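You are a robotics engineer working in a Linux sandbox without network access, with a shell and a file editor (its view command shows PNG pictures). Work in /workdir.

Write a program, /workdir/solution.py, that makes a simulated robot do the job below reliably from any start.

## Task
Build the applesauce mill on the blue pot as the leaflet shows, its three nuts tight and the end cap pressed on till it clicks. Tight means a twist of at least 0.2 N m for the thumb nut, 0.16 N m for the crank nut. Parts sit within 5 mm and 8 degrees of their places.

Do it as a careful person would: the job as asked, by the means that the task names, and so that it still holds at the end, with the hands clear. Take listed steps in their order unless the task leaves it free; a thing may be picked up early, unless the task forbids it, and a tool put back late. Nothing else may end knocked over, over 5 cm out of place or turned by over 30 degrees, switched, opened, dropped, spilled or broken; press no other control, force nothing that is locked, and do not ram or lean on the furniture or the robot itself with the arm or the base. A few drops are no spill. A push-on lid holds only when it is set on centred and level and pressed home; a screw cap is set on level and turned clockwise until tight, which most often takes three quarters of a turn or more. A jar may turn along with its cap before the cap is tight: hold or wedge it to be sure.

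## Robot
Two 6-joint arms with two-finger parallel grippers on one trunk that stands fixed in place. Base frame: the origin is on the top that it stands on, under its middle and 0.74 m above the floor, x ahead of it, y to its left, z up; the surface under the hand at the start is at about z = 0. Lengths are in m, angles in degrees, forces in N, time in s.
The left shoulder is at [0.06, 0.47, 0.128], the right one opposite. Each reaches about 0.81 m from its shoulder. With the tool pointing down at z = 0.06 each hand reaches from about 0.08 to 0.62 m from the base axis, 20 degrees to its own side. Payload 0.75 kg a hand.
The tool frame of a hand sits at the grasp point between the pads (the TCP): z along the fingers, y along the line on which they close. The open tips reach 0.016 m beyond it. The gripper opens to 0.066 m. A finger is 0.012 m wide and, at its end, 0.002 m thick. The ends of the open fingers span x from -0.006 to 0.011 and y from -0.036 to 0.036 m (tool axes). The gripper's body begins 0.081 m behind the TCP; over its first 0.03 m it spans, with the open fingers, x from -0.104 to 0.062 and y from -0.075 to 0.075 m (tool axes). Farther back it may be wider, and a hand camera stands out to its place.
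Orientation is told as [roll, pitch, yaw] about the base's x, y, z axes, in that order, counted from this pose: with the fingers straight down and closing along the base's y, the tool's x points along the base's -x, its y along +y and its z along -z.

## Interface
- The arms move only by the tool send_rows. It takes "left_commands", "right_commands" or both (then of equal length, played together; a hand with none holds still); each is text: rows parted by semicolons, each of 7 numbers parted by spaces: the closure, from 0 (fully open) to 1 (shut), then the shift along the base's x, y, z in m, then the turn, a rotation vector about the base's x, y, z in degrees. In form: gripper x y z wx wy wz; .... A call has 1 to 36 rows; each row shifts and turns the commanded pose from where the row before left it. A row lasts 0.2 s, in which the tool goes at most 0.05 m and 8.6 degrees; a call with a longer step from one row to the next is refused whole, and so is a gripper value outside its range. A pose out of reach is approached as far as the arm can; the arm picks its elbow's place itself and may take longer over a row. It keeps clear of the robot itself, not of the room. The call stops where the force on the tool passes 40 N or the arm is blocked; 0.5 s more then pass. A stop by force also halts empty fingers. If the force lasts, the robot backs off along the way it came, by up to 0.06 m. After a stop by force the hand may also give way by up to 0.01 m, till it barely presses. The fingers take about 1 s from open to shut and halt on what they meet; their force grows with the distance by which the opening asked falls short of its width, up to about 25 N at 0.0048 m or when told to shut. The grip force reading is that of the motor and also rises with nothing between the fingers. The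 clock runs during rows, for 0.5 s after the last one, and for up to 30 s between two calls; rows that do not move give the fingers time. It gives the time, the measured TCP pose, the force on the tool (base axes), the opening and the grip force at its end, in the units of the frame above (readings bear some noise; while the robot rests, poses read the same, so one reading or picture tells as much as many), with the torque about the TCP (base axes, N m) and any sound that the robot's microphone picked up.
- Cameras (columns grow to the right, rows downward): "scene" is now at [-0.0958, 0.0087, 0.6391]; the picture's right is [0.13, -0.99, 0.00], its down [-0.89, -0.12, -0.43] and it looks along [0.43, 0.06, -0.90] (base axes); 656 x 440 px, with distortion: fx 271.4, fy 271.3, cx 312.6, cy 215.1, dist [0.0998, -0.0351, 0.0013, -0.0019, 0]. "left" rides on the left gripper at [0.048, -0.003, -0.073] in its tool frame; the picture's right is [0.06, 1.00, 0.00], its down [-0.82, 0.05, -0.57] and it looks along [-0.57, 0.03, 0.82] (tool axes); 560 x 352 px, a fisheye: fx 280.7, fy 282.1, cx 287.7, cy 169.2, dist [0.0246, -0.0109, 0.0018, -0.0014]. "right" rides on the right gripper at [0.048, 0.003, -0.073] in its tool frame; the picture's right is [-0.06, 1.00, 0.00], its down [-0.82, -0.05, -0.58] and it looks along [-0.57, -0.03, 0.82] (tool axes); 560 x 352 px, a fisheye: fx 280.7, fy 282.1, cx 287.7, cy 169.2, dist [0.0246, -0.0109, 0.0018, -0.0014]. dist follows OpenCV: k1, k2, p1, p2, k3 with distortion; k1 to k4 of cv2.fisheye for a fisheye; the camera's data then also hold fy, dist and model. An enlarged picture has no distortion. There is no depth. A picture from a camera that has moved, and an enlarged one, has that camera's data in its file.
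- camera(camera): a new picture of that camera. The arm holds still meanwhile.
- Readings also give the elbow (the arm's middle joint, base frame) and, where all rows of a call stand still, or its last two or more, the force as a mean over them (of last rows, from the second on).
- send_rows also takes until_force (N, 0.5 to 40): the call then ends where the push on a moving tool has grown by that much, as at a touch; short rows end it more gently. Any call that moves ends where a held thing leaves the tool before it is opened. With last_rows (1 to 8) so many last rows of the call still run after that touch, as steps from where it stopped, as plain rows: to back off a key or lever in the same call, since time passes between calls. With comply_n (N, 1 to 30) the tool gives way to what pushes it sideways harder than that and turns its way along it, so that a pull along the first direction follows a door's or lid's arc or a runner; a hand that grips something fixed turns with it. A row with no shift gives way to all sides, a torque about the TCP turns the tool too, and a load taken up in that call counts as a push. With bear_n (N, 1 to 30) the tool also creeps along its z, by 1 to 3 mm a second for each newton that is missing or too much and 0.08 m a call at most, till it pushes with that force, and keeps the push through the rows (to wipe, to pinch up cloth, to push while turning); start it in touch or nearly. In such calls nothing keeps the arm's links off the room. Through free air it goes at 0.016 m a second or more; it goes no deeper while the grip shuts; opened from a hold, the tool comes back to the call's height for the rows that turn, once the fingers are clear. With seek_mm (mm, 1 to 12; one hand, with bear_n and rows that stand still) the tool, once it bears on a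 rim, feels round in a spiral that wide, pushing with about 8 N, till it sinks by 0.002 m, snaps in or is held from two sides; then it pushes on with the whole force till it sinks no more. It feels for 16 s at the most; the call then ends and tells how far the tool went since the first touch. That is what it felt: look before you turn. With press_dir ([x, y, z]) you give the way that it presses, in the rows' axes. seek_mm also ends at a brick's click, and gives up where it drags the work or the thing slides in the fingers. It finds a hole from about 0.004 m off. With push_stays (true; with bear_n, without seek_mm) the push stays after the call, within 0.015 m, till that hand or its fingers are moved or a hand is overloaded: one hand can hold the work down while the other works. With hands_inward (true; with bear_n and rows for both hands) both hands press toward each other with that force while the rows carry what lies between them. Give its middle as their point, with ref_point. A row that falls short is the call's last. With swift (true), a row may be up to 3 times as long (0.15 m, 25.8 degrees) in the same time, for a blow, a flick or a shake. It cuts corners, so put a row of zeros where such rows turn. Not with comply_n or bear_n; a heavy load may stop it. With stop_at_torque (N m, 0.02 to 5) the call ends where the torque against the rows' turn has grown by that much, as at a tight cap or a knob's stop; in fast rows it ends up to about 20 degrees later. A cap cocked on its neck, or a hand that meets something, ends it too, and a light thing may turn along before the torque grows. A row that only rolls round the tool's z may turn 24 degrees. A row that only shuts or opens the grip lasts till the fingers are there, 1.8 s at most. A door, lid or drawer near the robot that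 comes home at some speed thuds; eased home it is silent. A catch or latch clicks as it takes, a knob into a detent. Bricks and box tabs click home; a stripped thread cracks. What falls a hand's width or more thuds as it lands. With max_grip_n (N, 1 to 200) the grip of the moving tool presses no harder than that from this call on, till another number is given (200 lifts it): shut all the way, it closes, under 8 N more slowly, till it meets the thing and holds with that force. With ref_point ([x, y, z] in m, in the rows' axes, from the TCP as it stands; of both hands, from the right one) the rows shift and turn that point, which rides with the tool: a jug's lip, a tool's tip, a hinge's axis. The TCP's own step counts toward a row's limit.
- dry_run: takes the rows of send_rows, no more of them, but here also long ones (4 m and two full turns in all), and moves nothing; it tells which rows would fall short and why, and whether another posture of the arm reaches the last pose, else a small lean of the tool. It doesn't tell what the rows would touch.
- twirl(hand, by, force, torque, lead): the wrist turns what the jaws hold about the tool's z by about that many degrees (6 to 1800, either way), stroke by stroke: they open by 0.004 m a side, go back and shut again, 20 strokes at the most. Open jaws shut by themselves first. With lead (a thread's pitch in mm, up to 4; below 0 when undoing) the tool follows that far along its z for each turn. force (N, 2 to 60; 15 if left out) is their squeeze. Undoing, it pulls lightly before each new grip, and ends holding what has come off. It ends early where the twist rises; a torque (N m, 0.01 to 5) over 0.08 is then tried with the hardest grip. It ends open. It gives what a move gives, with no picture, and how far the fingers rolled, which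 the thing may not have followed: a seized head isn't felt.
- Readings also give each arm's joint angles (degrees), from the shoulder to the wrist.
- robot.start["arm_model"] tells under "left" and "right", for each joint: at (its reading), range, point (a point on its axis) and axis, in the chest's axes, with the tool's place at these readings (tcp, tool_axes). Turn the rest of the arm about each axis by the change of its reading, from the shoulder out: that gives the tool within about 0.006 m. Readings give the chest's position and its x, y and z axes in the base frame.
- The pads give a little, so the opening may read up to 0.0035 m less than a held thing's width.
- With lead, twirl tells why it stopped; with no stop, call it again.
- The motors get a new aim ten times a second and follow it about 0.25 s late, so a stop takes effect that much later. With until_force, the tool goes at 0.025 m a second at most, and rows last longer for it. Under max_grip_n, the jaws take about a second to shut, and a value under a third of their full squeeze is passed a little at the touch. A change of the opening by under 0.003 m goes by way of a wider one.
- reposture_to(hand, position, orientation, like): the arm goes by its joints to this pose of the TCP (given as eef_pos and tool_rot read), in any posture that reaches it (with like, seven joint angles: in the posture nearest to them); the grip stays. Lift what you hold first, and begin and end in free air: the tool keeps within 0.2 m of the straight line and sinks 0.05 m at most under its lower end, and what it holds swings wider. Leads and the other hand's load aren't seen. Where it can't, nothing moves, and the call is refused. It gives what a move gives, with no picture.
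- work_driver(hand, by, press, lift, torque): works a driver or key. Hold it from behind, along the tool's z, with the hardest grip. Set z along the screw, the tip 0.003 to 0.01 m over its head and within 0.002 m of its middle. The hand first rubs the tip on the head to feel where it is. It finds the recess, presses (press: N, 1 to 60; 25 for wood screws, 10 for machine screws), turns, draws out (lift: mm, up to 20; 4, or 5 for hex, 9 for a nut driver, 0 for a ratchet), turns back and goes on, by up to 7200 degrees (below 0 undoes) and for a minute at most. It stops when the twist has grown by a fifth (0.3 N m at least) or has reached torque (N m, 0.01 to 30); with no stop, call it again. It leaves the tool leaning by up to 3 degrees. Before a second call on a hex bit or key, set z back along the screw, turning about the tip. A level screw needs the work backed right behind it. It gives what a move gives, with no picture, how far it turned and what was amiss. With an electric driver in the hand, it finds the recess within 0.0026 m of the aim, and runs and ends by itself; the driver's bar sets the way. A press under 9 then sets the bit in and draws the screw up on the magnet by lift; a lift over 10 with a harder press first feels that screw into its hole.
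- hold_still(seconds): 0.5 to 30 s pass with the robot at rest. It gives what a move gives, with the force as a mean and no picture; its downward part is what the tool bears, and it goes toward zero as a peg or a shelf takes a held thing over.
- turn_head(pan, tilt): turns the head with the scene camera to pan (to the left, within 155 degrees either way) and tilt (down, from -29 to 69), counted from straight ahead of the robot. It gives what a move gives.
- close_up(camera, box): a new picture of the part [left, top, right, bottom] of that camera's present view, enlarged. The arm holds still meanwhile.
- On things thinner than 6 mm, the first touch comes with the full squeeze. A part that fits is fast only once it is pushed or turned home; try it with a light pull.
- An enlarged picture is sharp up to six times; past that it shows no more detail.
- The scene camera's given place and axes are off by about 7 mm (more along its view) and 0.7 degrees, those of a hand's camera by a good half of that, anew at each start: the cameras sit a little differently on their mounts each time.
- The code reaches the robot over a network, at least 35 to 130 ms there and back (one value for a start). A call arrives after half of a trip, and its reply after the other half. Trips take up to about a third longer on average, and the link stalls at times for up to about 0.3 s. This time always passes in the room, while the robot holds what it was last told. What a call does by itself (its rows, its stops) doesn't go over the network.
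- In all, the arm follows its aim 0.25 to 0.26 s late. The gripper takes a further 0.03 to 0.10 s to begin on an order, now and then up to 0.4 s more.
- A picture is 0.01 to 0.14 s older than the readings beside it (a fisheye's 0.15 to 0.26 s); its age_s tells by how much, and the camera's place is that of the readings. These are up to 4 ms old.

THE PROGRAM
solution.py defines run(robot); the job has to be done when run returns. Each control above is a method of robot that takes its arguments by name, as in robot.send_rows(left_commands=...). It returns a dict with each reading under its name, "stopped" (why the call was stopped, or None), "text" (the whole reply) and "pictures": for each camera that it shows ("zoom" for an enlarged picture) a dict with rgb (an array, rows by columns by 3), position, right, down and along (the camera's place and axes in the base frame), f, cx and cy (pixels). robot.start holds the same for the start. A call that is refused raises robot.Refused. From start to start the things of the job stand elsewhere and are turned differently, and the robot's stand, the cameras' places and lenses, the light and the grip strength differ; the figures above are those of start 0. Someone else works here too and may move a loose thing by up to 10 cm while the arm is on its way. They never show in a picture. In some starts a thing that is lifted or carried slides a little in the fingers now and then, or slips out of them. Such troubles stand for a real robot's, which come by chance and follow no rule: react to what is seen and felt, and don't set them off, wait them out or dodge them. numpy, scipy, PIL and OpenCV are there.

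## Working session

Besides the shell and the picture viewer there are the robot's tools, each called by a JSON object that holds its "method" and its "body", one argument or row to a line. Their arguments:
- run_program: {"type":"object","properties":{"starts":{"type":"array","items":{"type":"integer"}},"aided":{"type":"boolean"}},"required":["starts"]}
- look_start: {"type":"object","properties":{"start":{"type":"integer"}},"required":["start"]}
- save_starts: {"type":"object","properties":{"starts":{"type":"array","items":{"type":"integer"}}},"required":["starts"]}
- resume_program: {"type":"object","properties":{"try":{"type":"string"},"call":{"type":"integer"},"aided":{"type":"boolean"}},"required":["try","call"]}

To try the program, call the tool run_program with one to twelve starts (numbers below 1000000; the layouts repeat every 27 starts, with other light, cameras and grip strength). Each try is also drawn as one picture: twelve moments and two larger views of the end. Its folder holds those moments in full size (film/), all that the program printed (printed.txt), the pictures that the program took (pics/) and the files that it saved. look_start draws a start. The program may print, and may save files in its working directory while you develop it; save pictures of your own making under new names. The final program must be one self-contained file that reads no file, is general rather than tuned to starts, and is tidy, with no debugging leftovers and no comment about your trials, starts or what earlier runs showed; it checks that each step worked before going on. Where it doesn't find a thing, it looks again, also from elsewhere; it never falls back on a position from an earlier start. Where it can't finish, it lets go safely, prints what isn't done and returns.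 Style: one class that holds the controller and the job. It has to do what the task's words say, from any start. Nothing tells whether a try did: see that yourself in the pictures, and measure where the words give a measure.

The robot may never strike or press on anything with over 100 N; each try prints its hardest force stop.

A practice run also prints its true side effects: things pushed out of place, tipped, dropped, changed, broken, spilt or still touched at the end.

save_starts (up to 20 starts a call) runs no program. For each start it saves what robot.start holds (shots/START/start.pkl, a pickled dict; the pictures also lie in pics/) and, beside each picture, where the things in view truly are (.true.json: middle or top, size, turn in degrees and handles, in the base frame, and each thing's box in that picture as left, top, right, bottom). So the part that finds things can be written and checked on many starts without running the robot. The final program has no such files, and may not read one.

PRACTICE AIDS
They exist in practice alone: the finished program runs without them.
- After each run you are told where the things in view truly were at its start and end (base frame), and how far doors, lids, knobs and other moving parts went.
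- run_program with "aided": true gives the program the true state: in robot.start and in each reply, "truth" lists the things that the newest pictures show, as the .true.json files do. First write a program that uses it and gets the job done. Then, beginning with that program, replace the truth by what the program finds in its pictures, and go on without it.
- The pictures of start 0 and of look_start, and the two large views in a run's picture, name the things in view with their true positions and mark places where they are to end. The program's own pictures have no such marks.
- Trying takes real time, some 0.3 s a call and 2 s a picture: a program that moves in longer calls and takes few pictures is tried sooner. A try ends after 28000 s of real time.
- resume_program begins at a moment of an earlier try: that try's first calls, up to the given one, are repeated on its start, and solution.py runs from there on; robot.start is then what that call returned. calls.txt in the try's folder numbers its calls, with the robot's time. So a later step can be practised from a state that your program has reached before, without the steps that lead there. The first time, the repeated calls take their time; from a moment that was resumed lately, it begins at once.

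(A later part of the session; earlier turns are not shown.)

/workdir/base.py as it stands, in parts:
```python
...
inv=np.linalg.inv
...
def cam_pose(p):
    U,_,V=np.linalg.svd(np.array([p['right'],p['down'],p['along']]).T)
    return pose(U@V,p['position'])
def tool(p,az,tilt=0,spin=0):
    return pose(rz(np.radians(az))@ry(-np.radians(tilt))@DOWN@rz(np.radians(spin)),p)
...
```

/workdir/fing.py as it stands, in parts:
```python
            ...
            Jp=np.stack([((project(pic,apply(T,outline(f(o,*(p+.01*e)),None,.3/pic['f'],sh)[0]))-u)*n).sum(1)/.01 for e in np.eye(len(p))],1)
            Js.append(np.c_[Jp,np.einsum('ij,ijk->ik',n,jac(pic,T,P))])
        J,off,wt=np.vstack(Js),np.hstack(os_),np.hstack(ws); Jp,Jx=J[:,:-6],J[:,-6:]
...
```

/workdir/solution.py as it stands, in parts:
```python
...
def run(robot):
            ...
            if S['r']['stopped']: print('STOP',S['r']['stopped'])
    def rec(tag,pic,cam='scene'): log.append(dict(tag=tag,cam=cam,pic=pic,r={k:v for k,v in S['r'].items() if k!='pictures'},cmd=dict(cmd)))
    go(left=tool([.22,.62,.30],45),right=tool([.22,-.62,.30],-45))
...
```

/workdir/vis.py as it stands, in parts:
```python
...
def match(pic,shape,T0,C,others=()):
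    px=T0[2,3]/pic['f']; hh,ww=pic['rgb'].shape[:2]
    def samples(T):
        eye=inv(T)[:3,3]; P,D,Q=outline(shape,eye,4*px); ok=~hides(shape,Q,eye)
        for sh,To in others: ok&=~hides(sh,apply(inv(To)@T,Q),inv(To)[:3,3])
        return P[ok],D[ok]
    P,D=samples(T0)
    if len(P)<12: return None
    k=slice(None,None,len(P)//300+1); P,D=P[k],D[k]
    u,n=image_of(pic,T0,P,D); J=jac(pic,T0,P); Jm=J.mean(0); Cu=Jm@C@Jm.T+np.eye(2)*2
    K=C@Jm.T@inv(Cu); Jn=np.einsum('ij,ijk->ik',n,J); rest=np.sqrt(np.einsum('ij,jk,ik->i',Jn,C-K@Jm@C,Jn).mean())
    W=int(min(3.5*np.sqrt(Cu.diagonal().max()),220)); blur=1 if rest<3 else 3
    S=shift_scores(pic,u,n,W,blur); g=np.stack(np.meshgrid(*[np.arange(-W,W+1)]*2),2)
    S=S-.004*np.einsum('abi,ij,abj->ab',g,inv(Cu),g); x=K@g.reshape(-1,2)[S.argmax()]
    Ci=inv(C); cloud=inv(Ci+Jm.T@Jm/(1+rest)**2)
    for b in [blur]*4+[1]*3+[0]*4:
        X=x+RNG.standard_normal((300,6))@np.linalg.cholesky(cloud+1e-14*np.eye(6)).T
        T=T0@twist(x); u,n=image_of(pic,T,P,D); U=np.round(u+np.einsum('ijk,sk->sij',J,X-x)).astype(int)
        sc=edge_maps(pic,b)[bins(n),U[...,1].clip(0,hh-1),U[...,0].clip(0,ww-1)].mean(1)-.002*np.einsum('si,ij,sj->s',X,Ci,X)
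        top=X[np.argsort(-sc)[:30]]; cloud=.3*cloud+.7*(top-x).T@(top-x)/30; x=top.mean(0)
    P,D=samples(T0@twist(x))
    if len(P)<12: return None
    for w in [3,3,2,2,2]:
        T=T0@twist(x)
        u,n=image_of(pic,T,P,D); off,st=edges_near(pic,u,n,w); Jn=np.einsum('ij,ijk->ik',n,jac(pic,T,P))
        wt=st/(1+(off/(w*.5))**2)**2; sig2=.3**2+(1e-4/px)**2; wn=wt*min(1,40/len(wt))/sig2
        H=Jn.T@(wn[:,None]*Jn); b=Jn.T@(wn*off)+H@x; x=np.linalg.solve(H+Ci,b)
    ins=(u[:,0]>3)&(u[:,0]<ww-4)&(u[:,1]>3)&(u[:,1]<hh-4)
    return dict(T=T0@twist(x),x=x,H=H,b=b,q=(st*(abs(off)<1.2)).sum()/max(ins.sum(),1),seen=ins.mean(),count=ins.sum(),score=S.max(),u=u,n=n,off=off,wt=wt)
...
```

```bash
cd /workdir
mkdir -p src; cat > src/00_head.py <<'E'
"""Builds the applesauce mill on the blue pot, step by step as its leaflet shows.

Every part has a small solid model. The models' outlines are fitted to the edges in the pictures, and one Kalman filter
joins these fits into the poses of the parts, of the cameras and of the hands, whose joint errors it learns on the way.
Models are given in mm, everything else in m; angles are in degrees unless a name says otherwise.
"""
import itertools

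import cv2
import numpy as np
from numpy.linalg import inv, norm
from scipy.spatial import ConvexHull
from scipy.spatial.transform import Rotation

MM = 0.001


def pose(turn=(0, 0, 0), at=(0, 0, 0)):
    """A rigid transform from a rotation vector and a position."""
    result = np.eye(4)
    result[:3, :3] = cv2.Rodrigues(np.radians(np.asarray(turn, float)))[0]
    result[:3, 3] = at
    return result


def shift(x=0.0, y=0.0, z=0.0):
    return pose(at=(x, y, z))


def spin(angle):
    return pose((0, 0, angle))


def twist(x):
    """The transform for a small step of three lengths and three angles in radians."""
    return pose(np.degrees(x[3:]), x[:3])


def untwist(T):
    return np.r_[T[:3, 3], Rotation.from_matrix(T[:3, :3]).as_rotvec()]


def step_between(a, b):
    """The shift and the turn, both in the base's axes, that lead from pose a to pose b."""
    return np.r_[b[:3, 3] - a[:3, 3], Rotation.from_matrix(b[:3, :3] @ a[:3, :3].T).as_rotvec(degrees=True)]


def stepped(T, step):
    result = pose(step[3:]) @ T
    result[:3, 3] = T[:3, 3] + step[:3]
    return result


def adjoint(T):
    R = T[:3, :3]
    return np.block([[R, np.cross(np.eye(3), T[:3, 3]) @ R], [np.zeros((3, 3)), R]])


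def moved(T, points):
    return np.asarray(points) @ T[:3, :3].T + T[:3, 3]


def unit(v):
    return v / (norm(v, axis=-1, keepdims=True) + 1e-12)


def bearing(v):
    return np.degrees(np.arctan2(v[1], v[0]))


def lean(T):
    return np.degrees(np.arccos(np.clip(T[2, 2], -1, 1)))


def wrapped(angle, period=360):
    return (angle + period / 2) % period - period / 2


def spread(mm, degrees):
    """The covariance of a pose from its standard deviations, each one number or three."""
    return np.diag(np.r_[np.ones(3) * mm * MM, np.radians(np.ones(3) * degrees)] ** 2)


def lathe(*profile, x=0):
    """A turned solid from its (radius, height) corners, listed anticlockwise."""
    return 'lathe', np.array(profile, float) * MM, np.array([x * MM, 0, 0])


def wire(points):
    """Edges without a body."""
    return 'wire', np.array(points, float) * MM, None


def hull(points):
    """A convex body without edges."""
    points = np.array(points, float) * MM
    return 'hull', points, np.unique(ConvexHull(points).equations.round(7), axis=0)


def block(x0, x1, y, z0, z1):
    return hull(list(itertools.product((x0, x1), (-y, y), (z0, z1))))


def ring(radius, z, x=0):
    a = np.linspace(0, 2 * np.pi, 33)
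    return wire(np.c_[x + radius * np.cos(a), radius * np.sin(a), z + 0 * a])


def oblong(x0, x1, y, z):
    return wire([(x0, -y, z), (x1, -y, z), (x1, y, z), (x0, y, z), (x0, -y, z)])


def box(x0, x1, y, z0, z1):
    posts = [wire([(x, side, z0), (x, side, z1)]) for x in (x0, x1) for side in (-y, y)]
    return [block(x0, x1, y, z0, z1), oblong(x0, x1, y, z0), oblong(x0, x1, y, z1), *posts]


def pot_handle(s):
    legs = [wire([(s * 78, y, 64), (s * 93, y, 64)]) for y in (-26.9, -19.1, 19.1, 26.9)]
    bow = [wire([(s * x, -16, 64), (s * x, 16, 64)]) for x in (96.2, 104)]
    return [*legs, *bow, block(s * 78, s * 104, 26, 60, 64)]


def bowl_lug(s):
    stud = lathe((0, 80), (3, 80), (3, 100.4), (0, 101), x=s * 90)
    edge = wire([(s * 78, -16, 80), (s * 104, -16, 80), (s * 104, 16, 80), (s * 78, 16, 80)])
    return [block(s * 77, s * 104, 16, 77, 80), edge, stud]


def paddle_blade(s):
    a = np.radians(np.r_[0, np.linspace(0, 90, 13), 90])
    r = np.r_[14.3, [45.2] * 13, 14.3]
    edge = np.c_[s * r * np.cos(a), s * r * np.sin(a), 2.9 + 16.8 * a / a[-1]]
    slices = [np.vstack([edge[i:i + 4], edge[[i, i + 3]] * (0.3, 0.3, 1)]) for i in (1, 4, 7, 10)]
    return [wire(edge), *[hull(np.vstack([p - (0, 0, 0.8), p - (0, 0, 2.5)])) for p in slices]]


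def finger(s, opening):
    def placed(points):
        return [(x, s * (opening / MM / 2 + y), z) for x, y, z in points]

    edge = [(16.6, 20, -25), (8.6, 1.6, 16), (8.6, -0.1, 16), (-1.4, -0.1, 16), (-20, 5.1, -35)]
    tip = edge + [(-1.4, 1.6, 16), (-17, 20, -25), (18.5, 5.1, -35)]
    root = [(x, y, z) for x in (-21, 20) for y, z in ((5, -35), (21, -25), (33, -38), (33, -81), (8, -81))]
    return [wire(placed(edge)), hull(placed(tip)), hull(placed(root))]


class MillBuilder:
    """The controller and the job."""

    SHAPES = {
        'pot': [lathe((0, 0), (71, 0), (77, 6), (77, 79.3), (73.5, 79.3), (73.5, 10), (69, 5.3), (0, 5.3)),
                *pot_handle(1), *pot_handle(-1)],
        'collar': [lathe((53.7, 0), (72, 0), (72, 8), (82.3, 8), (82.3, 17.4), (53.7, 17.4))],
        'bowl': [lathe((41, 0), (52.5, 0), (52.5, 11), (59, 11), (59, 13), (52, 16), (79, 78.5), (79, 80), (74.7, 80),
                       (48.9, 12.6), (48.9, 4.5), (41, 4.5)), *bowl_lug(1), *bowl_lug(-1)],
        'sieve': [lathe((0, 0), (47.5, 0), (47.5, 2.4), (9.9, 2.4), (9.9, 21.7), (6.1, 21.7), (4.4, 19.6), (4.4, 4),
                        (0, 4))],
        'holder': box(-28, 28, 28, 0, 20),
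        'spindle': [lathe((0, 0), (2.5, 0), (4, 1.5), (4, 15), (0, 15)), *box(-5.5, 5.5, 5.5, 15, 35.8),
                    lathe((0, 36), (5, 36), (5, 89.3), (0, 89.3)), *box(-3.4, 3.4, 3.4, 89.3, 97.3),
                    lathe((0, 97.3), (3, 97.3), (3, 109), (0, 109.3))],
        'paddle': [lathe((5, 0), (14.3, 0), (14.3, 40), (5, 39.9)), oblong(-6, 6, 6, 40.01), *paddle_blade(1),
                   *paddle_blade(-1)],
        'spring': [lathe((7.4, 0), (9, 0), (9, 23), (7.4, 23))],
        'washer': [lathe((5.7, 0), (13, 0), (13, 6.5), (12.5, 7), (6.4, 7), (5.7, 6))],
        'bar': [*box(-104, 104, 16, 0, 10), ring(3.6, 10, 90.1), ring(3.6, 10, -90.1), ring(8.3, 10)],
        'first thumb nut': [lathe((3.3, 0), (12.4, 0), (12.15, 14), (3.3, 14))],
        'second thumb nut': [lathe((3.3, 0), (12.4, 0), (12.15, 14), (3.3, 14))],
        'bush': [lathe((5.3, 0), (7.7, 0), (7.7, 9.6), (13, 9.6), (13, 17.5), (12.5, 18), (6.1, 18), (5.3, 17.2))],
        'crank': [lathe((0, 0), (11, 0), (11, 9.3), (0, 9.3)), oblong(-3.7, 3.7, 3.7, 9.31), block(8, 53, 7.8, 0, 8.8),
                  *[wire([(8, y, z), (52, y, z)]) for y in (-7.8, 7.8) for z in (0, 8.8)],
                  lathe((0, 0), (11, 0), (11, 8.7), (4, 8.7), (4, 47.8), (2, 50), (0, 50), x=60.2)],
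        'crank nut': [lathe((3.2, 0), (13.2, 0), (13.1, 15), (3.2, 15))],
        'grip': [lathe((4.6, 0), (11.3, 0), (11.3, 8.8), (13.5, 19.8), (13.5, 28), (11, 31), (5.4, 31), (4.6, 30.3))],
        'cap': [lathe((0, 0), (8.8, 0), (9, 13.2), (5, 15.4), (0, 16)), ring(9.05, 7.7)],
    }
    # The gripper's rail, its camera, its motor and the housing on its far side.
    GRIPPER = [block(-32, 32, 77, -111, -81), block(42, 66, 13, -94, -74), block(-28, 28, 28, -215, -111),
               block(-104, -28, 24, -140, -88)]
    HANDS = ('left', 'right')
    UPPER_ARM, FOREARM, WRIST = 0.30594, 0.3, 0.1997
    JOINT_RANGE = np.array([(-165, 165), (-45, 76), (14, 160), (-110, 110), (15, 123), (-168, 168)])
    WIDEST = 0.066

E
cat > src/10_filter.py <<'E'
    # ---- Kinematics. A posture is six angles: swivel, shoulder, elbow, forearm roll, wrist bend and tool roll. ----

    def links(self, hand, posture):
        """The frames at the shoulder, the elbow, the wrist and the tool."""
        swivel, shoulder, elbow, roll, bend, tool_roll = posture
        frames = [pose((0, 0, swivel), self.shoulder[hand]) @ pose((0, shoulder, 0))]
        frames.append(frames[0] @ pose((0, elbow, 0), (0, 0, self.UPPER_ARM)))
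        frames.append(frames[1] @ pose((0, 0, roll), (0, 0, self.FOREARM)) @ pose((0, bend, 0)))
        frames.append(frames[2] @ pose((0, 0, tool_roll), (0, 0, self.WRIST)))
        return frames

    def posture(self, hand, tool):
        """The elbow-up posture for a tool pose; out of reach, its elbow is straight."""
        a, b = self.UPPER_ARM, self.FOREARM
        wrist = tool[:3, 3] - self.WRIST * tool[:3, 2] - self.shoulder[hand]
        elbow = np.arccos(np.clip((wrist @ wrist - a * a - b * b) / (2 * a * b), -1, 1))
        shoulder = np.arccos(wrist[2] / norm(wrist)) - np.arctan2(b * np.sin(elbow), a + b * np.cos(elbow))
        shoulder, elbow = np.degrees([shoulder, elbow])
        rest = inv(spin(bearing(wrist)) @ pose((0, shoulder + elbow, 0))) @ tool
        return np.array([bearing(wrist), shoulder, elbow, bearing(rest[:2, 2]), lean(rest),
                         bearing(rest[2, :2] * (-1, 1))])

    def joint_room(self, posture):
        """How far each joint is from the nearer end of its range."""
        return np.minimum(posture - self.JOINT_RANGE[:, 0], self.JOINT_RANGE[:, 1] - posture)

    def true_tool(self, hand, read, errors):
        """The tool's pose for a read one, given six joint offsets and three sags in radians."""
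        posture = self.posture(hand, read)
        sag = np.sin(np.radians(np.cumsum(posture[[1, 2, 4]]))) * errors[6:]
        return self.links(hand, posture + np.degrees(errors[:6] + [0, sag[0], sag[1], 0, sag[2], 0]))[3]

    def as_read(self, hand, tool):
        """What the robot would read with the hand truly at this pose."""
        goal, read = tool @ inv(self.local[hand]), tool
        for _ in range(4):
            read = self.links(hand, self.posture(hand, read))[3]
            read = read @ inv(self.true_tool(hand, read, self.errors[hand + ' arm'])) @ goal
        return read

    # ---- The filter: a tree of frames, each with an uncertain pose in its parent. None is the base frame. ----

    def add_frame(self, name, parent, local, covariance):
        """Adds a frame, or forgets all that was known of it."""
        if name not in self.slot:
            self.slot[name] = slice(len(self.cov), len(self.cov) + len(covariance))
            self.cov = np.pad(self.cov, (0, len(covariance)))
        slot = self.slot[name]
        self.parent[name], self.local[name] = parent, local
        self.cov[slot, :] = self.cov[:, slot] = 0
        self.cov[slot, slot] = covariance

    def chain(self, name):
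        return [name] + self.chain(self.parent[name]) if name else []

    def where(self, name, within=None):
        result = np.eye(4)
        for frame in self.chain(name):
            result = self.local[frame] @ result
        return inv(self.where(within)) @ result if within else result

    def sensitivity(self, name, within):
        """How a frame's pose within another one changes with the state, in its own axes."""
        result, here = np.zeros((6, len(self.cov))), inv(self.where(name))
        for sign, start in ((1, name), (-1, within)):
            for frame in self.chain(start):
                effect = sign * adjoint(here @ self.where(frame))
                if frame in self.errors:
                    hand, back = frame.split()[0], inv(self.local[frame])
                    nudged = [self.true_tool(hand, self.read[hand], self.errors[frame] + e) for e in 1e-5 * np.eye(9)]
                    effect = effect @ np.array([untwist(back @ T) / 1e-5 for T in nudged]).T
                result[:, self.slot[frame]] += effect
        return result

    def doubt(self, name, within):
        J = self.sensitivity(name, within)
        return J @ self.cov @ J.T + spread(0.02, 0.02)

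    def learn(self, name, within, information, pull):
        """Takes in a measurement of one frame within another, given in information form."""
        J = self.sensitivity(name, within)
        gain = self.cov @ J.T @ inv(np.eye(6) + information @ J @ self.cov @ J.T)
        change = gain @ pull
        self.cov = self.cov - gain @ information @ J @ self.cov
        self.cov = (self.cov + self.cov.T) / 2
        for frame in self.local:
            if frame in self.errors:
                hand = frame.split()[0]
                self.errors[frame] = self.errors[frame] + change[self.slot[frame]]
                self.local[frame] = self.true_tool(hand, self.read[hand], self.errors[frame])
            else:
                self.local[frame] = self.local[frame] @ twist(change[self.slot[frame]])

    def assume(self, name, within, expected, covariance):
        information = inv(covariance)
        self.learn(name, within, information, information @ untwist(inv(self.where(name, within)) @ expected))

    def loosen(self, name, covariance, pivot=np.eye(4)):
        """Allows for an unknown motion about a pivot, which is given in the frame itself."""
        self.cov[self.slot[name], self.slot[name]] += adjoint(pivot) @ covariance @ adjoint(pivot).T

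    def attach(self, name, parent):
        """From now on the frame moves with another parent."""
        change = np.eye(len(self.cov))
        change[self.slot[name]] = self.sensitivity(name, parent)
        self.local[name], self.parent[name] = self.where(name, parent), parent
        self.cov = change @ self.cov @ change.T

    def track(self, hand, read):
        """Follows a new reading. The hand's small error beyond the joint model fades as the arm moves on."""
        step = step_between(self.read[hand], read)
        kept = np.exp(-(norm(step[:3]) + 0.003 * norm(step[3:]) + 0.002) / 0.2)
        slot = self.slot[hand]
        self.cov[slot, :] *= kept
        self.cov[:, slot] *= kept
        self.cov[slot, slot] += (1 - kept ** 2) * spread(0.8, 0.2)
        self.local[hand] = twist(kept * untwist(self.local[hand]))
        self.read[hand] = read
        self.local[hand + ' arm'] = self.true_tool(hand, read, self.errors[hand + ' arm'])

E
cat > src/20_vision.py <<'E'
    # ---- Models as a camera sees them ----

    def shape(self, name):
        if name in self.HANDS:
            return [*finger(1, self.opening[name]), *finger(-1, self.opening[name]), *self.GRIPPER]
        return self.SHAPES[name]

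    def things(self):
        return [name for name in self.SHAPES if name in self.local]

    @staticmethod
    def outline(shape, eye, gap):
        """Points on the creases and silhouettes, their tangents, and the same points just off the surface."""
        pieces = []

        def line(a, b, lift):
            count = int(norm(b - a) / gap + 0.7)
            points = a + (np.arange(count)[:, None] + 0.5) / max(count, 1) * (b - a)
            pieces.append((points, np.tile(unit(b - a), (count, 1)), points + lift))

        for kind, corners, centre in shape:
            if kind == 'wire':
                along = np.r_[0, np.cumsum(norm(np.diff(corners, axis=0), axis=1))]
                at = np.arange(gap / 2, along[-1], gap)
                points = np.array([np.interp(at, along, column) for column in corners.T]).T
                pieces.append((points, unit(np.diff(corners, axis=0))[np.searchsorted(along, at) - 1], points))
            elif kind == 'lathe':
                sides = np.roll(corners, -1, 0) - corners
                outward = unit(sides)[:, ::-1] * (1, -1)
                view = eye - centre
                for i, (r, z) in enumerate(corners):
                    if r > 0 and outward[i] @ outward[i - 1] < 0.92:
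                        a = np.linspace(0, 2 * np.pi, int(np.clip(2 * np.pi * r / gap, 8, 240)), endpoint=False)
                        radial = np.c_[np.cos(a), np.sin(a), 0 * a]
                        points, lift = centre + r * radial + (0, 0, z), 0.15 * MM * unit(outward[i] + outward[i - 1])
                        pieces.append((points, np.cross((0, 0, 1), radial), points + lift[0] * radial + (0, 0, lift[1])))
                    if outward[i, 0] > 0.3:
                        facing = (r + outward[i, 1] / outward[i, 0] * (z - view[2])) / (norm(view[:2]) + 1e-9)
                        if abs(facing) < 0.95:
                            for a in np.arctan2(view[1], view[0]) + np.arccos(facing) * np.array([1, -1]):
                                plane = np.array([(np.cos(a), np.sin(a), 0), (0, 0, 1)])
                                start = centre + corners[i] @ plane
                                line(start, start + sides[i] @ plane, 0.15 * MM * outward[i] @ plane)
        return [np.vstack(column) for column in zip(*pieces)]

    @staticmethod
    def hidden(shape, points, eye, margin=-0.15 * MM):
        """Which points the shape hides from the eye."""
        result, ray = np.zeros(len(points), bool), eye - points
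        with np.errstate(all='ignore'):
            for kind, corners, extra in shape:
                if kind == 'hull':
                    slope = ray @ extra[:, :3].T
                    t = (margin - points @ extra[:, :3].T - extra[:, 3]) / slope
                    result |= np.where(slope < 0, t, 0).max(1, initial=0) < np.where(slope >= 0, t, 1).min(1, initial=1)
                elif kind == 'lathe':
                    p, (r, z), (dr, dz) = points - extra, corners.T, (np.roll(corners, -1, 0) - corners).T
                    dz = np.where(abs(dz) < 1e-6, 1e-6, dz)
                    u, v = r + (p[:, 2:] - z) * dr / dz, ray[:, 2:] * dr / dz
                    a = (ray * ray)[:, :2].sum(1, keepdims=True) - v * v
                    b = (ray * p)[:, :2].sum(1, keepdims=True) - u * v
                    root = np.sqrt(b * b - a * ((p * p)[:, :2].sum(1, keepdims=True) - u * u))
                    for t in ((root - b) / a, -(root + b) / a):
                        share = (p[:, 2:] + t * ray[:, 2:] - z) / dz
                        result |= ((t > 0) & (t < 1) & (share >= 0) & (share <= 1)).any(1)
        return result

    def in_sight(self, points, camera, but=()):
        """Which points of the base frame no known thing and no hand hides from the camera."""
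        result = np.ones(len(points), bool)
        for name in (*self.HANDS, *self.things()):
            if name not in but:
                shape = self.shape(name)[:6] if camera == name + ' camera' else self.shape(name)
                margin = 0.7 * MM if name in self.HANDS else -0.15 * MM
                eye = self.where(camera, name)[:3, 3]
                result[result] = ~self.hidden(shape, moved(inv(self.where(name)), points[result]), eye, margin)
        return result

    # ---- Pictures ----

    @staticmethod
    def given_pose(picture):
        result = pose(at=picture['position'])
        axes = np.array([picture['right'], picture['down'], picture['along']]).T
        result[:3, :3] = Rotation.from_matrix(axes).as_matrix()
        return result

    @staticmethod
    def project(picture, points):
        """The pixels of points in the camera's frame."""
        flat = points[:, :2] / np.maximum(points[:, 2:], 0.01)
        r2 = (flat * flat).sum(1, keepdims=True) + 1e-18
        if picture.get('model') == 'fisheye':
            angle = np.arctan(np.sqrt(r2))
            flat = flat * angle / np.sqrt(r2) * np.polyval([*picture['dist'][::-1], 1], angle ** 2)
        elif picture.get('model') == 'radial':
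            flat = flat * np.polyval([*picture['dist'][1::-1], 1], np.minimum(r2, 2))
        return flat * (picture['f'], picture.get('fy', picture['f'])) + (picture['cx'], picture['cy'])

    @staticmethod
    def inside(picture, pixels):
        return ((pixels > 3) & (pixels < np.array(picture['rgb'].shape[1::-1]) - 4)).all(-1)

    def take(self, camera, points=None):
        """A new picture, enlarged to the given points of the base frame; None if they are out of view."""
        lens, word = self.lens[camera], camera.split()[0]
        if points is None:
            picture = self.robot.camera(camera=word)['pictures'][word]
        else:
            size = np.array(lens['rgb'].shape[1::-1])
            pixels = self.project(lens, moved(inv(self.where(camera)), points))
            low, high = np.clip(pixels.min(0), 0, size), np.clip(pixels.max(0), 0, size)
            if (high - low).min() < 2:
                return None
            half = np.maximum((high - low) / 2, 32)
            middle = np.clip((low + high) / 2, half, size - half)
            frame = [int(round(v)) for v in (*(middle - half), *(middle + half))]
            picture = self.robot.close_up(camera=word, box=frame)['pictures']['zoom']
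        if word in self.HANDS:
            self.track(word, self.given_pose(picture) @ inv(self.given_mount[word]))
        return dict(picture, camera=camera, smooth=cv2.GaussianBlur(picture['rgb'].astype(np.float32), (0, 0), 0.8))

    @staticmethod
    def edge_field(smooth):
        """The strength of thinned edges, from 0 to 1, and the cosine and sine of twice their normal's angle."""
        level = cv2.blur(smooth, (5, 5)) + 25
        gx, gy = (cv2.Sobel(smooth, -1, i, 1 - i, scale=1 / 8) / level for i in (1, 0))
        cos, sin = (cv2.GaussianBlur(g.mean(2), (0, 0), 0.7) for g in (gx * gx - gy * gy, 2 * gx * gy))
        power = np.hypot(cos, sin) + 1e-12
        return power / (power + 0.015 ** 2) * (power / cv2.dilate(power, np.ones((3, 3)))) ** 2, cos / power, sin / power

    def edge_maps(self, picture, slack):
        """For each of 12 directions, how well an edge within some pixels of slack supports an outline point."""
        if 'edges' not in picture:
            strength, cos, sin = self.edge_field(picture['smooth'])
            picture['edges'] = [(strength * np.clip(cos * np.cos(a) + sin * np.sin(a), 0, 1) ** 3).astype(np.float32)
                                for a in np.arange(12) * np.pi / 6]
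        if slack not in picture:
            disc = cv2.getStructuringElement(cv2.MORPH_ELLIPSE, (2 * slack + 1,) * 2)
            maps = np.array([cv2.GaussianBlur(cv2.dilate(e, disc), (0, 0), 0.6 * slack + 0.6) for e in picture['edges']])
            picture[slack] = maps - 0.5 * maps.mean(0)
        return picture[slack]

    def nearest_edges(self, picture, pixels, normals, reach):
        """For each outline point, the distance along its normal to the likeliest edge, and that edge's strength."""
        at, across = np.arange(-reach - 1, reach + 1.1, 0.5), normals[:, ::-1] * (1, -1)
        lines = [((pixels + o * across)[:, None] + at[:, None] * normals[:, None]).astype(np.float32)
                 for o in (-1.5, 0, 1.5)]
        colour = np.mean([cv2.remap(picture['smooth'], line, None, cv2.INTER_CUBIC, borderMode=cv2.BORDER_REPLICATE)
                          for line in lines], 0)
        slope = colour[:, 2:] - colour[:, :-2]
        steep = norm(slope, axis=2)
        before, here, after = steep[:, :-2], steep[:, 1:-1], steep[:, 2:]
        contrast = norm(slope / (colour[:, 1:-1] + 25), axis=2)[:, 1:-1]
        peak = (here >= before) & (here > after) & (contrast > 0.01)
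        offset = (at[2:-2] + 0.25 * (before - after) / np.minimum(before - 2 * here + after, -1e-9)) * peak
        strength = contrast ** 2 / (contrast ** 2 + 0.035 ** 2) * peak
        best = np.arange(len(pixels)), (strength * contrast ** 0.3 * np.exp(-2 * (at[2:-2] / reach) ** 2)).argmax(1)
        return offset[best], strength[best] * self.inside(picture, pixels)

    def traced(self, picture, T, points, tangents):
        """An outline's pixels, their normals, the bins of those, and how the pixels move with the pose."""
        pixels = self.project(picture, moved(T, points))
        normals = unit(self.project(picture, moved(T, points + 1e-4 * tangents)) - pixels)[:, ::-1] * (1, -1)
        motion = [(self.project(picture, moved(T @ twist(e), points)) - pixels) / 1e-6 for e in 1e-6 * np.eye(6)]
        return pixels, normals, np.round(bearing(normals.T) / 15).astype(int) % 12, np.stack(motion, 2)

    def visible_outline(self, picture, name, T, border=0):
        camera, eye = picture['camera'], inv(T)[:3, 3]
        points, tangents, lifted = self.outline(self.shape(name), eye, 4 * norm(eye) / picture['f'])
        pixels = self.project(picture, moved(T, points))
        keep = ((pixels > 3 - border) & (pixels < np.array(picture['rgb'].shape[1::-1]) - 4 + border)).all(1)
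        if name not in self.HANDS:
            keep[keep] = ~self.hidden(self.shape(name), lifted[keep], eye)
        keep[keep] = self.in_sight(moved(self.where(camera) @ T, lifted[keep]), camera, but=[name])
        return points[keep], tangents[keep]

    def coarse_fit(self, picture, outline, T, covariance):
        """Slides the outline over the picture, then lets a shrinking cloud of poses find the best one."""
        points, tangents = (column[::len(column) // 300 + 1] for column in outline)
        pixels, normals, bins, motion = self.traced(picture, T, points, tangents)
        height, width = picture['rgb'].shape[:2]
        slide, prior = motion.mean(0), inv(covariance)
        range_2d = slide @ covariance @ slide.T + 2 * np.eye(2)
        gain = covariance @ slide.T @ inv(range_2d)
        across = np.einsum('ij,ijk->ik', normals, motion)
        warp = np.sqrt(abs(np.einsum('ij,jk,ik->i', across, covariance - gain @ slide @ covariance, across).mean()))
        reach, slack = int(min(3.5 * np.sqrt(range_2d.max()), 220)), 1 if warp < 3 else 3
        maps, side = self.edge_maps(picture, slack), 2 * reach + 1
        score = np.zeros((side, side), np.float32)
        for (x, y), direction in zip(np.round(pixels).astype(int) - reach, bins):
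            x0, y0, x1, y1 = max(x, 0), max(y, 0), min(x + side, width), min(y + side, height)
            if x0 < x1 and y0 < y1:
                score[y0 - y:y1 - y, x0 - x:x1 - x] += maps[direction, y0:y1, x0:x1]
        slides = np.stack(np.meshgrid(*[np.arange(side) - reach] * 2), 2).reshape(-1, 2)
        best = gain @ slides[np.argmax(score.ravel() / len(bins) - 0.004 * (slides @ inv(range_2d) * slides).sum(1))]
        cloud = inv(prior + slide.T @ slide / (1 + warp) ** 2)
        for slack in [slack] * 4 + [1] * 3 + [0] * 4:
            steps = self.random.standard_normal((300, 6)) @ np.linalg.cholesky(cloud + 1e-13 * np.eye(6)).T
            pixels, _, bins, _ = self.traced(picture, T @ twist(best), points, tangents)
            x, y = np.round(pixels[:, :, None] + motion @ steps.T).astype(int).transpose(1, 2, 0)
            score = self.edge_maps(picture, slack)[bins, y.clip(0, height - 1), x.clip(0, width - 1)].mean(1)
            elite = steps[np.argsort(0.002 * ((best + steps) @ prior * (best + steps)).sum(1) - score)[:30]]
            best, cloud = best + elite.mean(0), 0.3 * cloud + 0.7 * elite.T @ elite / 30
        return best

    def fit(self, picture, name, T, covariance):
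        """Fits a model that is expected at pose T in the camera's frame; None if too little of it is in view."""
        outline = self.visible_outline(picture, name, T, border=20)
        if len(outline[0]) < 16:
            return None
        step = self.coarse_fit(picture, outline, T, covariance)
        outline = self.visible_outline(picture, name, T @ twist(step))
        if len(outline[0]) < 16:
            return None
        variance = 0.3 ** 2 + (0.12 * MM * picture['f'] / norm(moved(T, outline[0]), axis=1)) ** 2
        for reach in (3, 3, 2, 2, 2):
            pixels, normals, _, motion = self.traced(picture, T @ twist(step), *outline)
            offset, strength = self.nearest_edges(picture, pixels, normals, reach)
            across = np.einsum('ij,ijk->ik', normals, motion)
            weight = strength / (1 + (2 * offset / reach) ** 2) ** 2 * min(1, 30 / len(offset)) / variance
            information = across.T @ (weight[:, None] * across)
            pull = across.T @ (weight * offset) + information @ step
            step = np.linalg.solve(information + inv(covariance), pull)
        support = strength * (abs(offset) < 1.3)
        return dict(pose=T @ twist(step), information=information, pull=pull, quality=support.mean(), pixels=pixels,
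                    support=support, surprise=np.sqrt(step @ inv(covariance) @ step))

    def measure(self, picture, name):
        """Fits a known thing and, if it is there, learns from that. Tells whether it is, or None if it can't be seen."""
        camera = picture['camera']
        found = self.fit(picture, name, self.where(name, camera), self.doubt(name, camera))
        if found is None:
            return None
        there = found['quality'] > 0.45 and found['surprise'] < 6
        if there:
            self.learn(name, camera, found['information'], found['pull'])
        return there

    def around(self, name, centre=None, radius=0.012):
        """The corners of a box round a thing, or round a point that is given in its frame."""
        points = moved(self.where(name), self.cloud(name) if centre is None else [centre])
        return np.array(list(itertools.product(*zip(points.min(0) - radius, points.max(0) + radius))))

    def cloud(self, name):
        return self.outline(self.SHAPES[name], np.array([1.0, 0, 0]), 0.008)[0]

    def look(self, camera, names, points=None):
        """Takes one picture and measures these things in it, in turn."""
        picture = self.take(camera, points)
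        return {name: picture and self.measure(picture, name) for name in names}

E
```

```text
(no output)
```

```bash
cd /workdir && ls -la && wc src/*
```

```text
total 292
drwxr-xr-x  9 agent agent   4096 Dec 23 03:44 .
drwxr-xr-x 22 root  root    4096 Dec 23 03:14 ..
drwxr-xr-x  2 agent agent   4096 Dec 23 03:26 __pycache__
-rw-r--r--  1 agent agent   1915 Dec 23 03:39 armerr.py
-rw-r--r--  1 agent agent 101484 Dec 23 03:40 armerr0.pkl
-rw-r--r--  1 agent agent 101484 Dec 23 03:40 armerr4.pkl
-rw-r--r--  1 agent agent   1388 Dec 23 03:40 armfit.py
-rw-r--r--  1 agent agent   2442 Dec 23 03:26 base.py
-rw-r--r--  1 agent agent   2511 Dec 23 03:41 fing.py
-rw-r--r--  1 agent agent   2496 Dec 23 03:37 geo.py
-rw-r--r--  1 agent agent    865 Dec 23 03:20 mont.py
-rw-r--r--  1 agent agent   1963 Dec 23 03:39 par.json
drwxr-xr-x  2 agent agent   4096 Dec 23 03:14 pics
-rw-r--r--  1 agent agent   1008 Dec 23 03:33 plot.py
drwxr-xr-x 19 agent agent   4096 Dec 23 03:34 runs
-rw-r--r--  1 agent agent   2638 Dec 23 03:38 shapes.py
drwxr-xr-x 42 agent agent   4096 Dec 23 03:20 shots
-rw-r--r--  1 agent agent   3562 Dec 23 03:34 solution.py
drwxr-xr-x  2 agent agent   4096 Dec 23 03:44 src
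drwxr-xr-x  3 agent agent   4096 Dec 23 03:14 start0
drwxr-xr-x  2 agent agent   4096 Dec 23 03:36 v
-rw-r--r--  1 agent agent   8219 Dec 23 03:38 vis.py
  185  1096  7372 src/00_head.py
  120   750  6393 src/10_filter.py
  252  1899 15301 src/20_vision.py
  557  3745 29066 total
```

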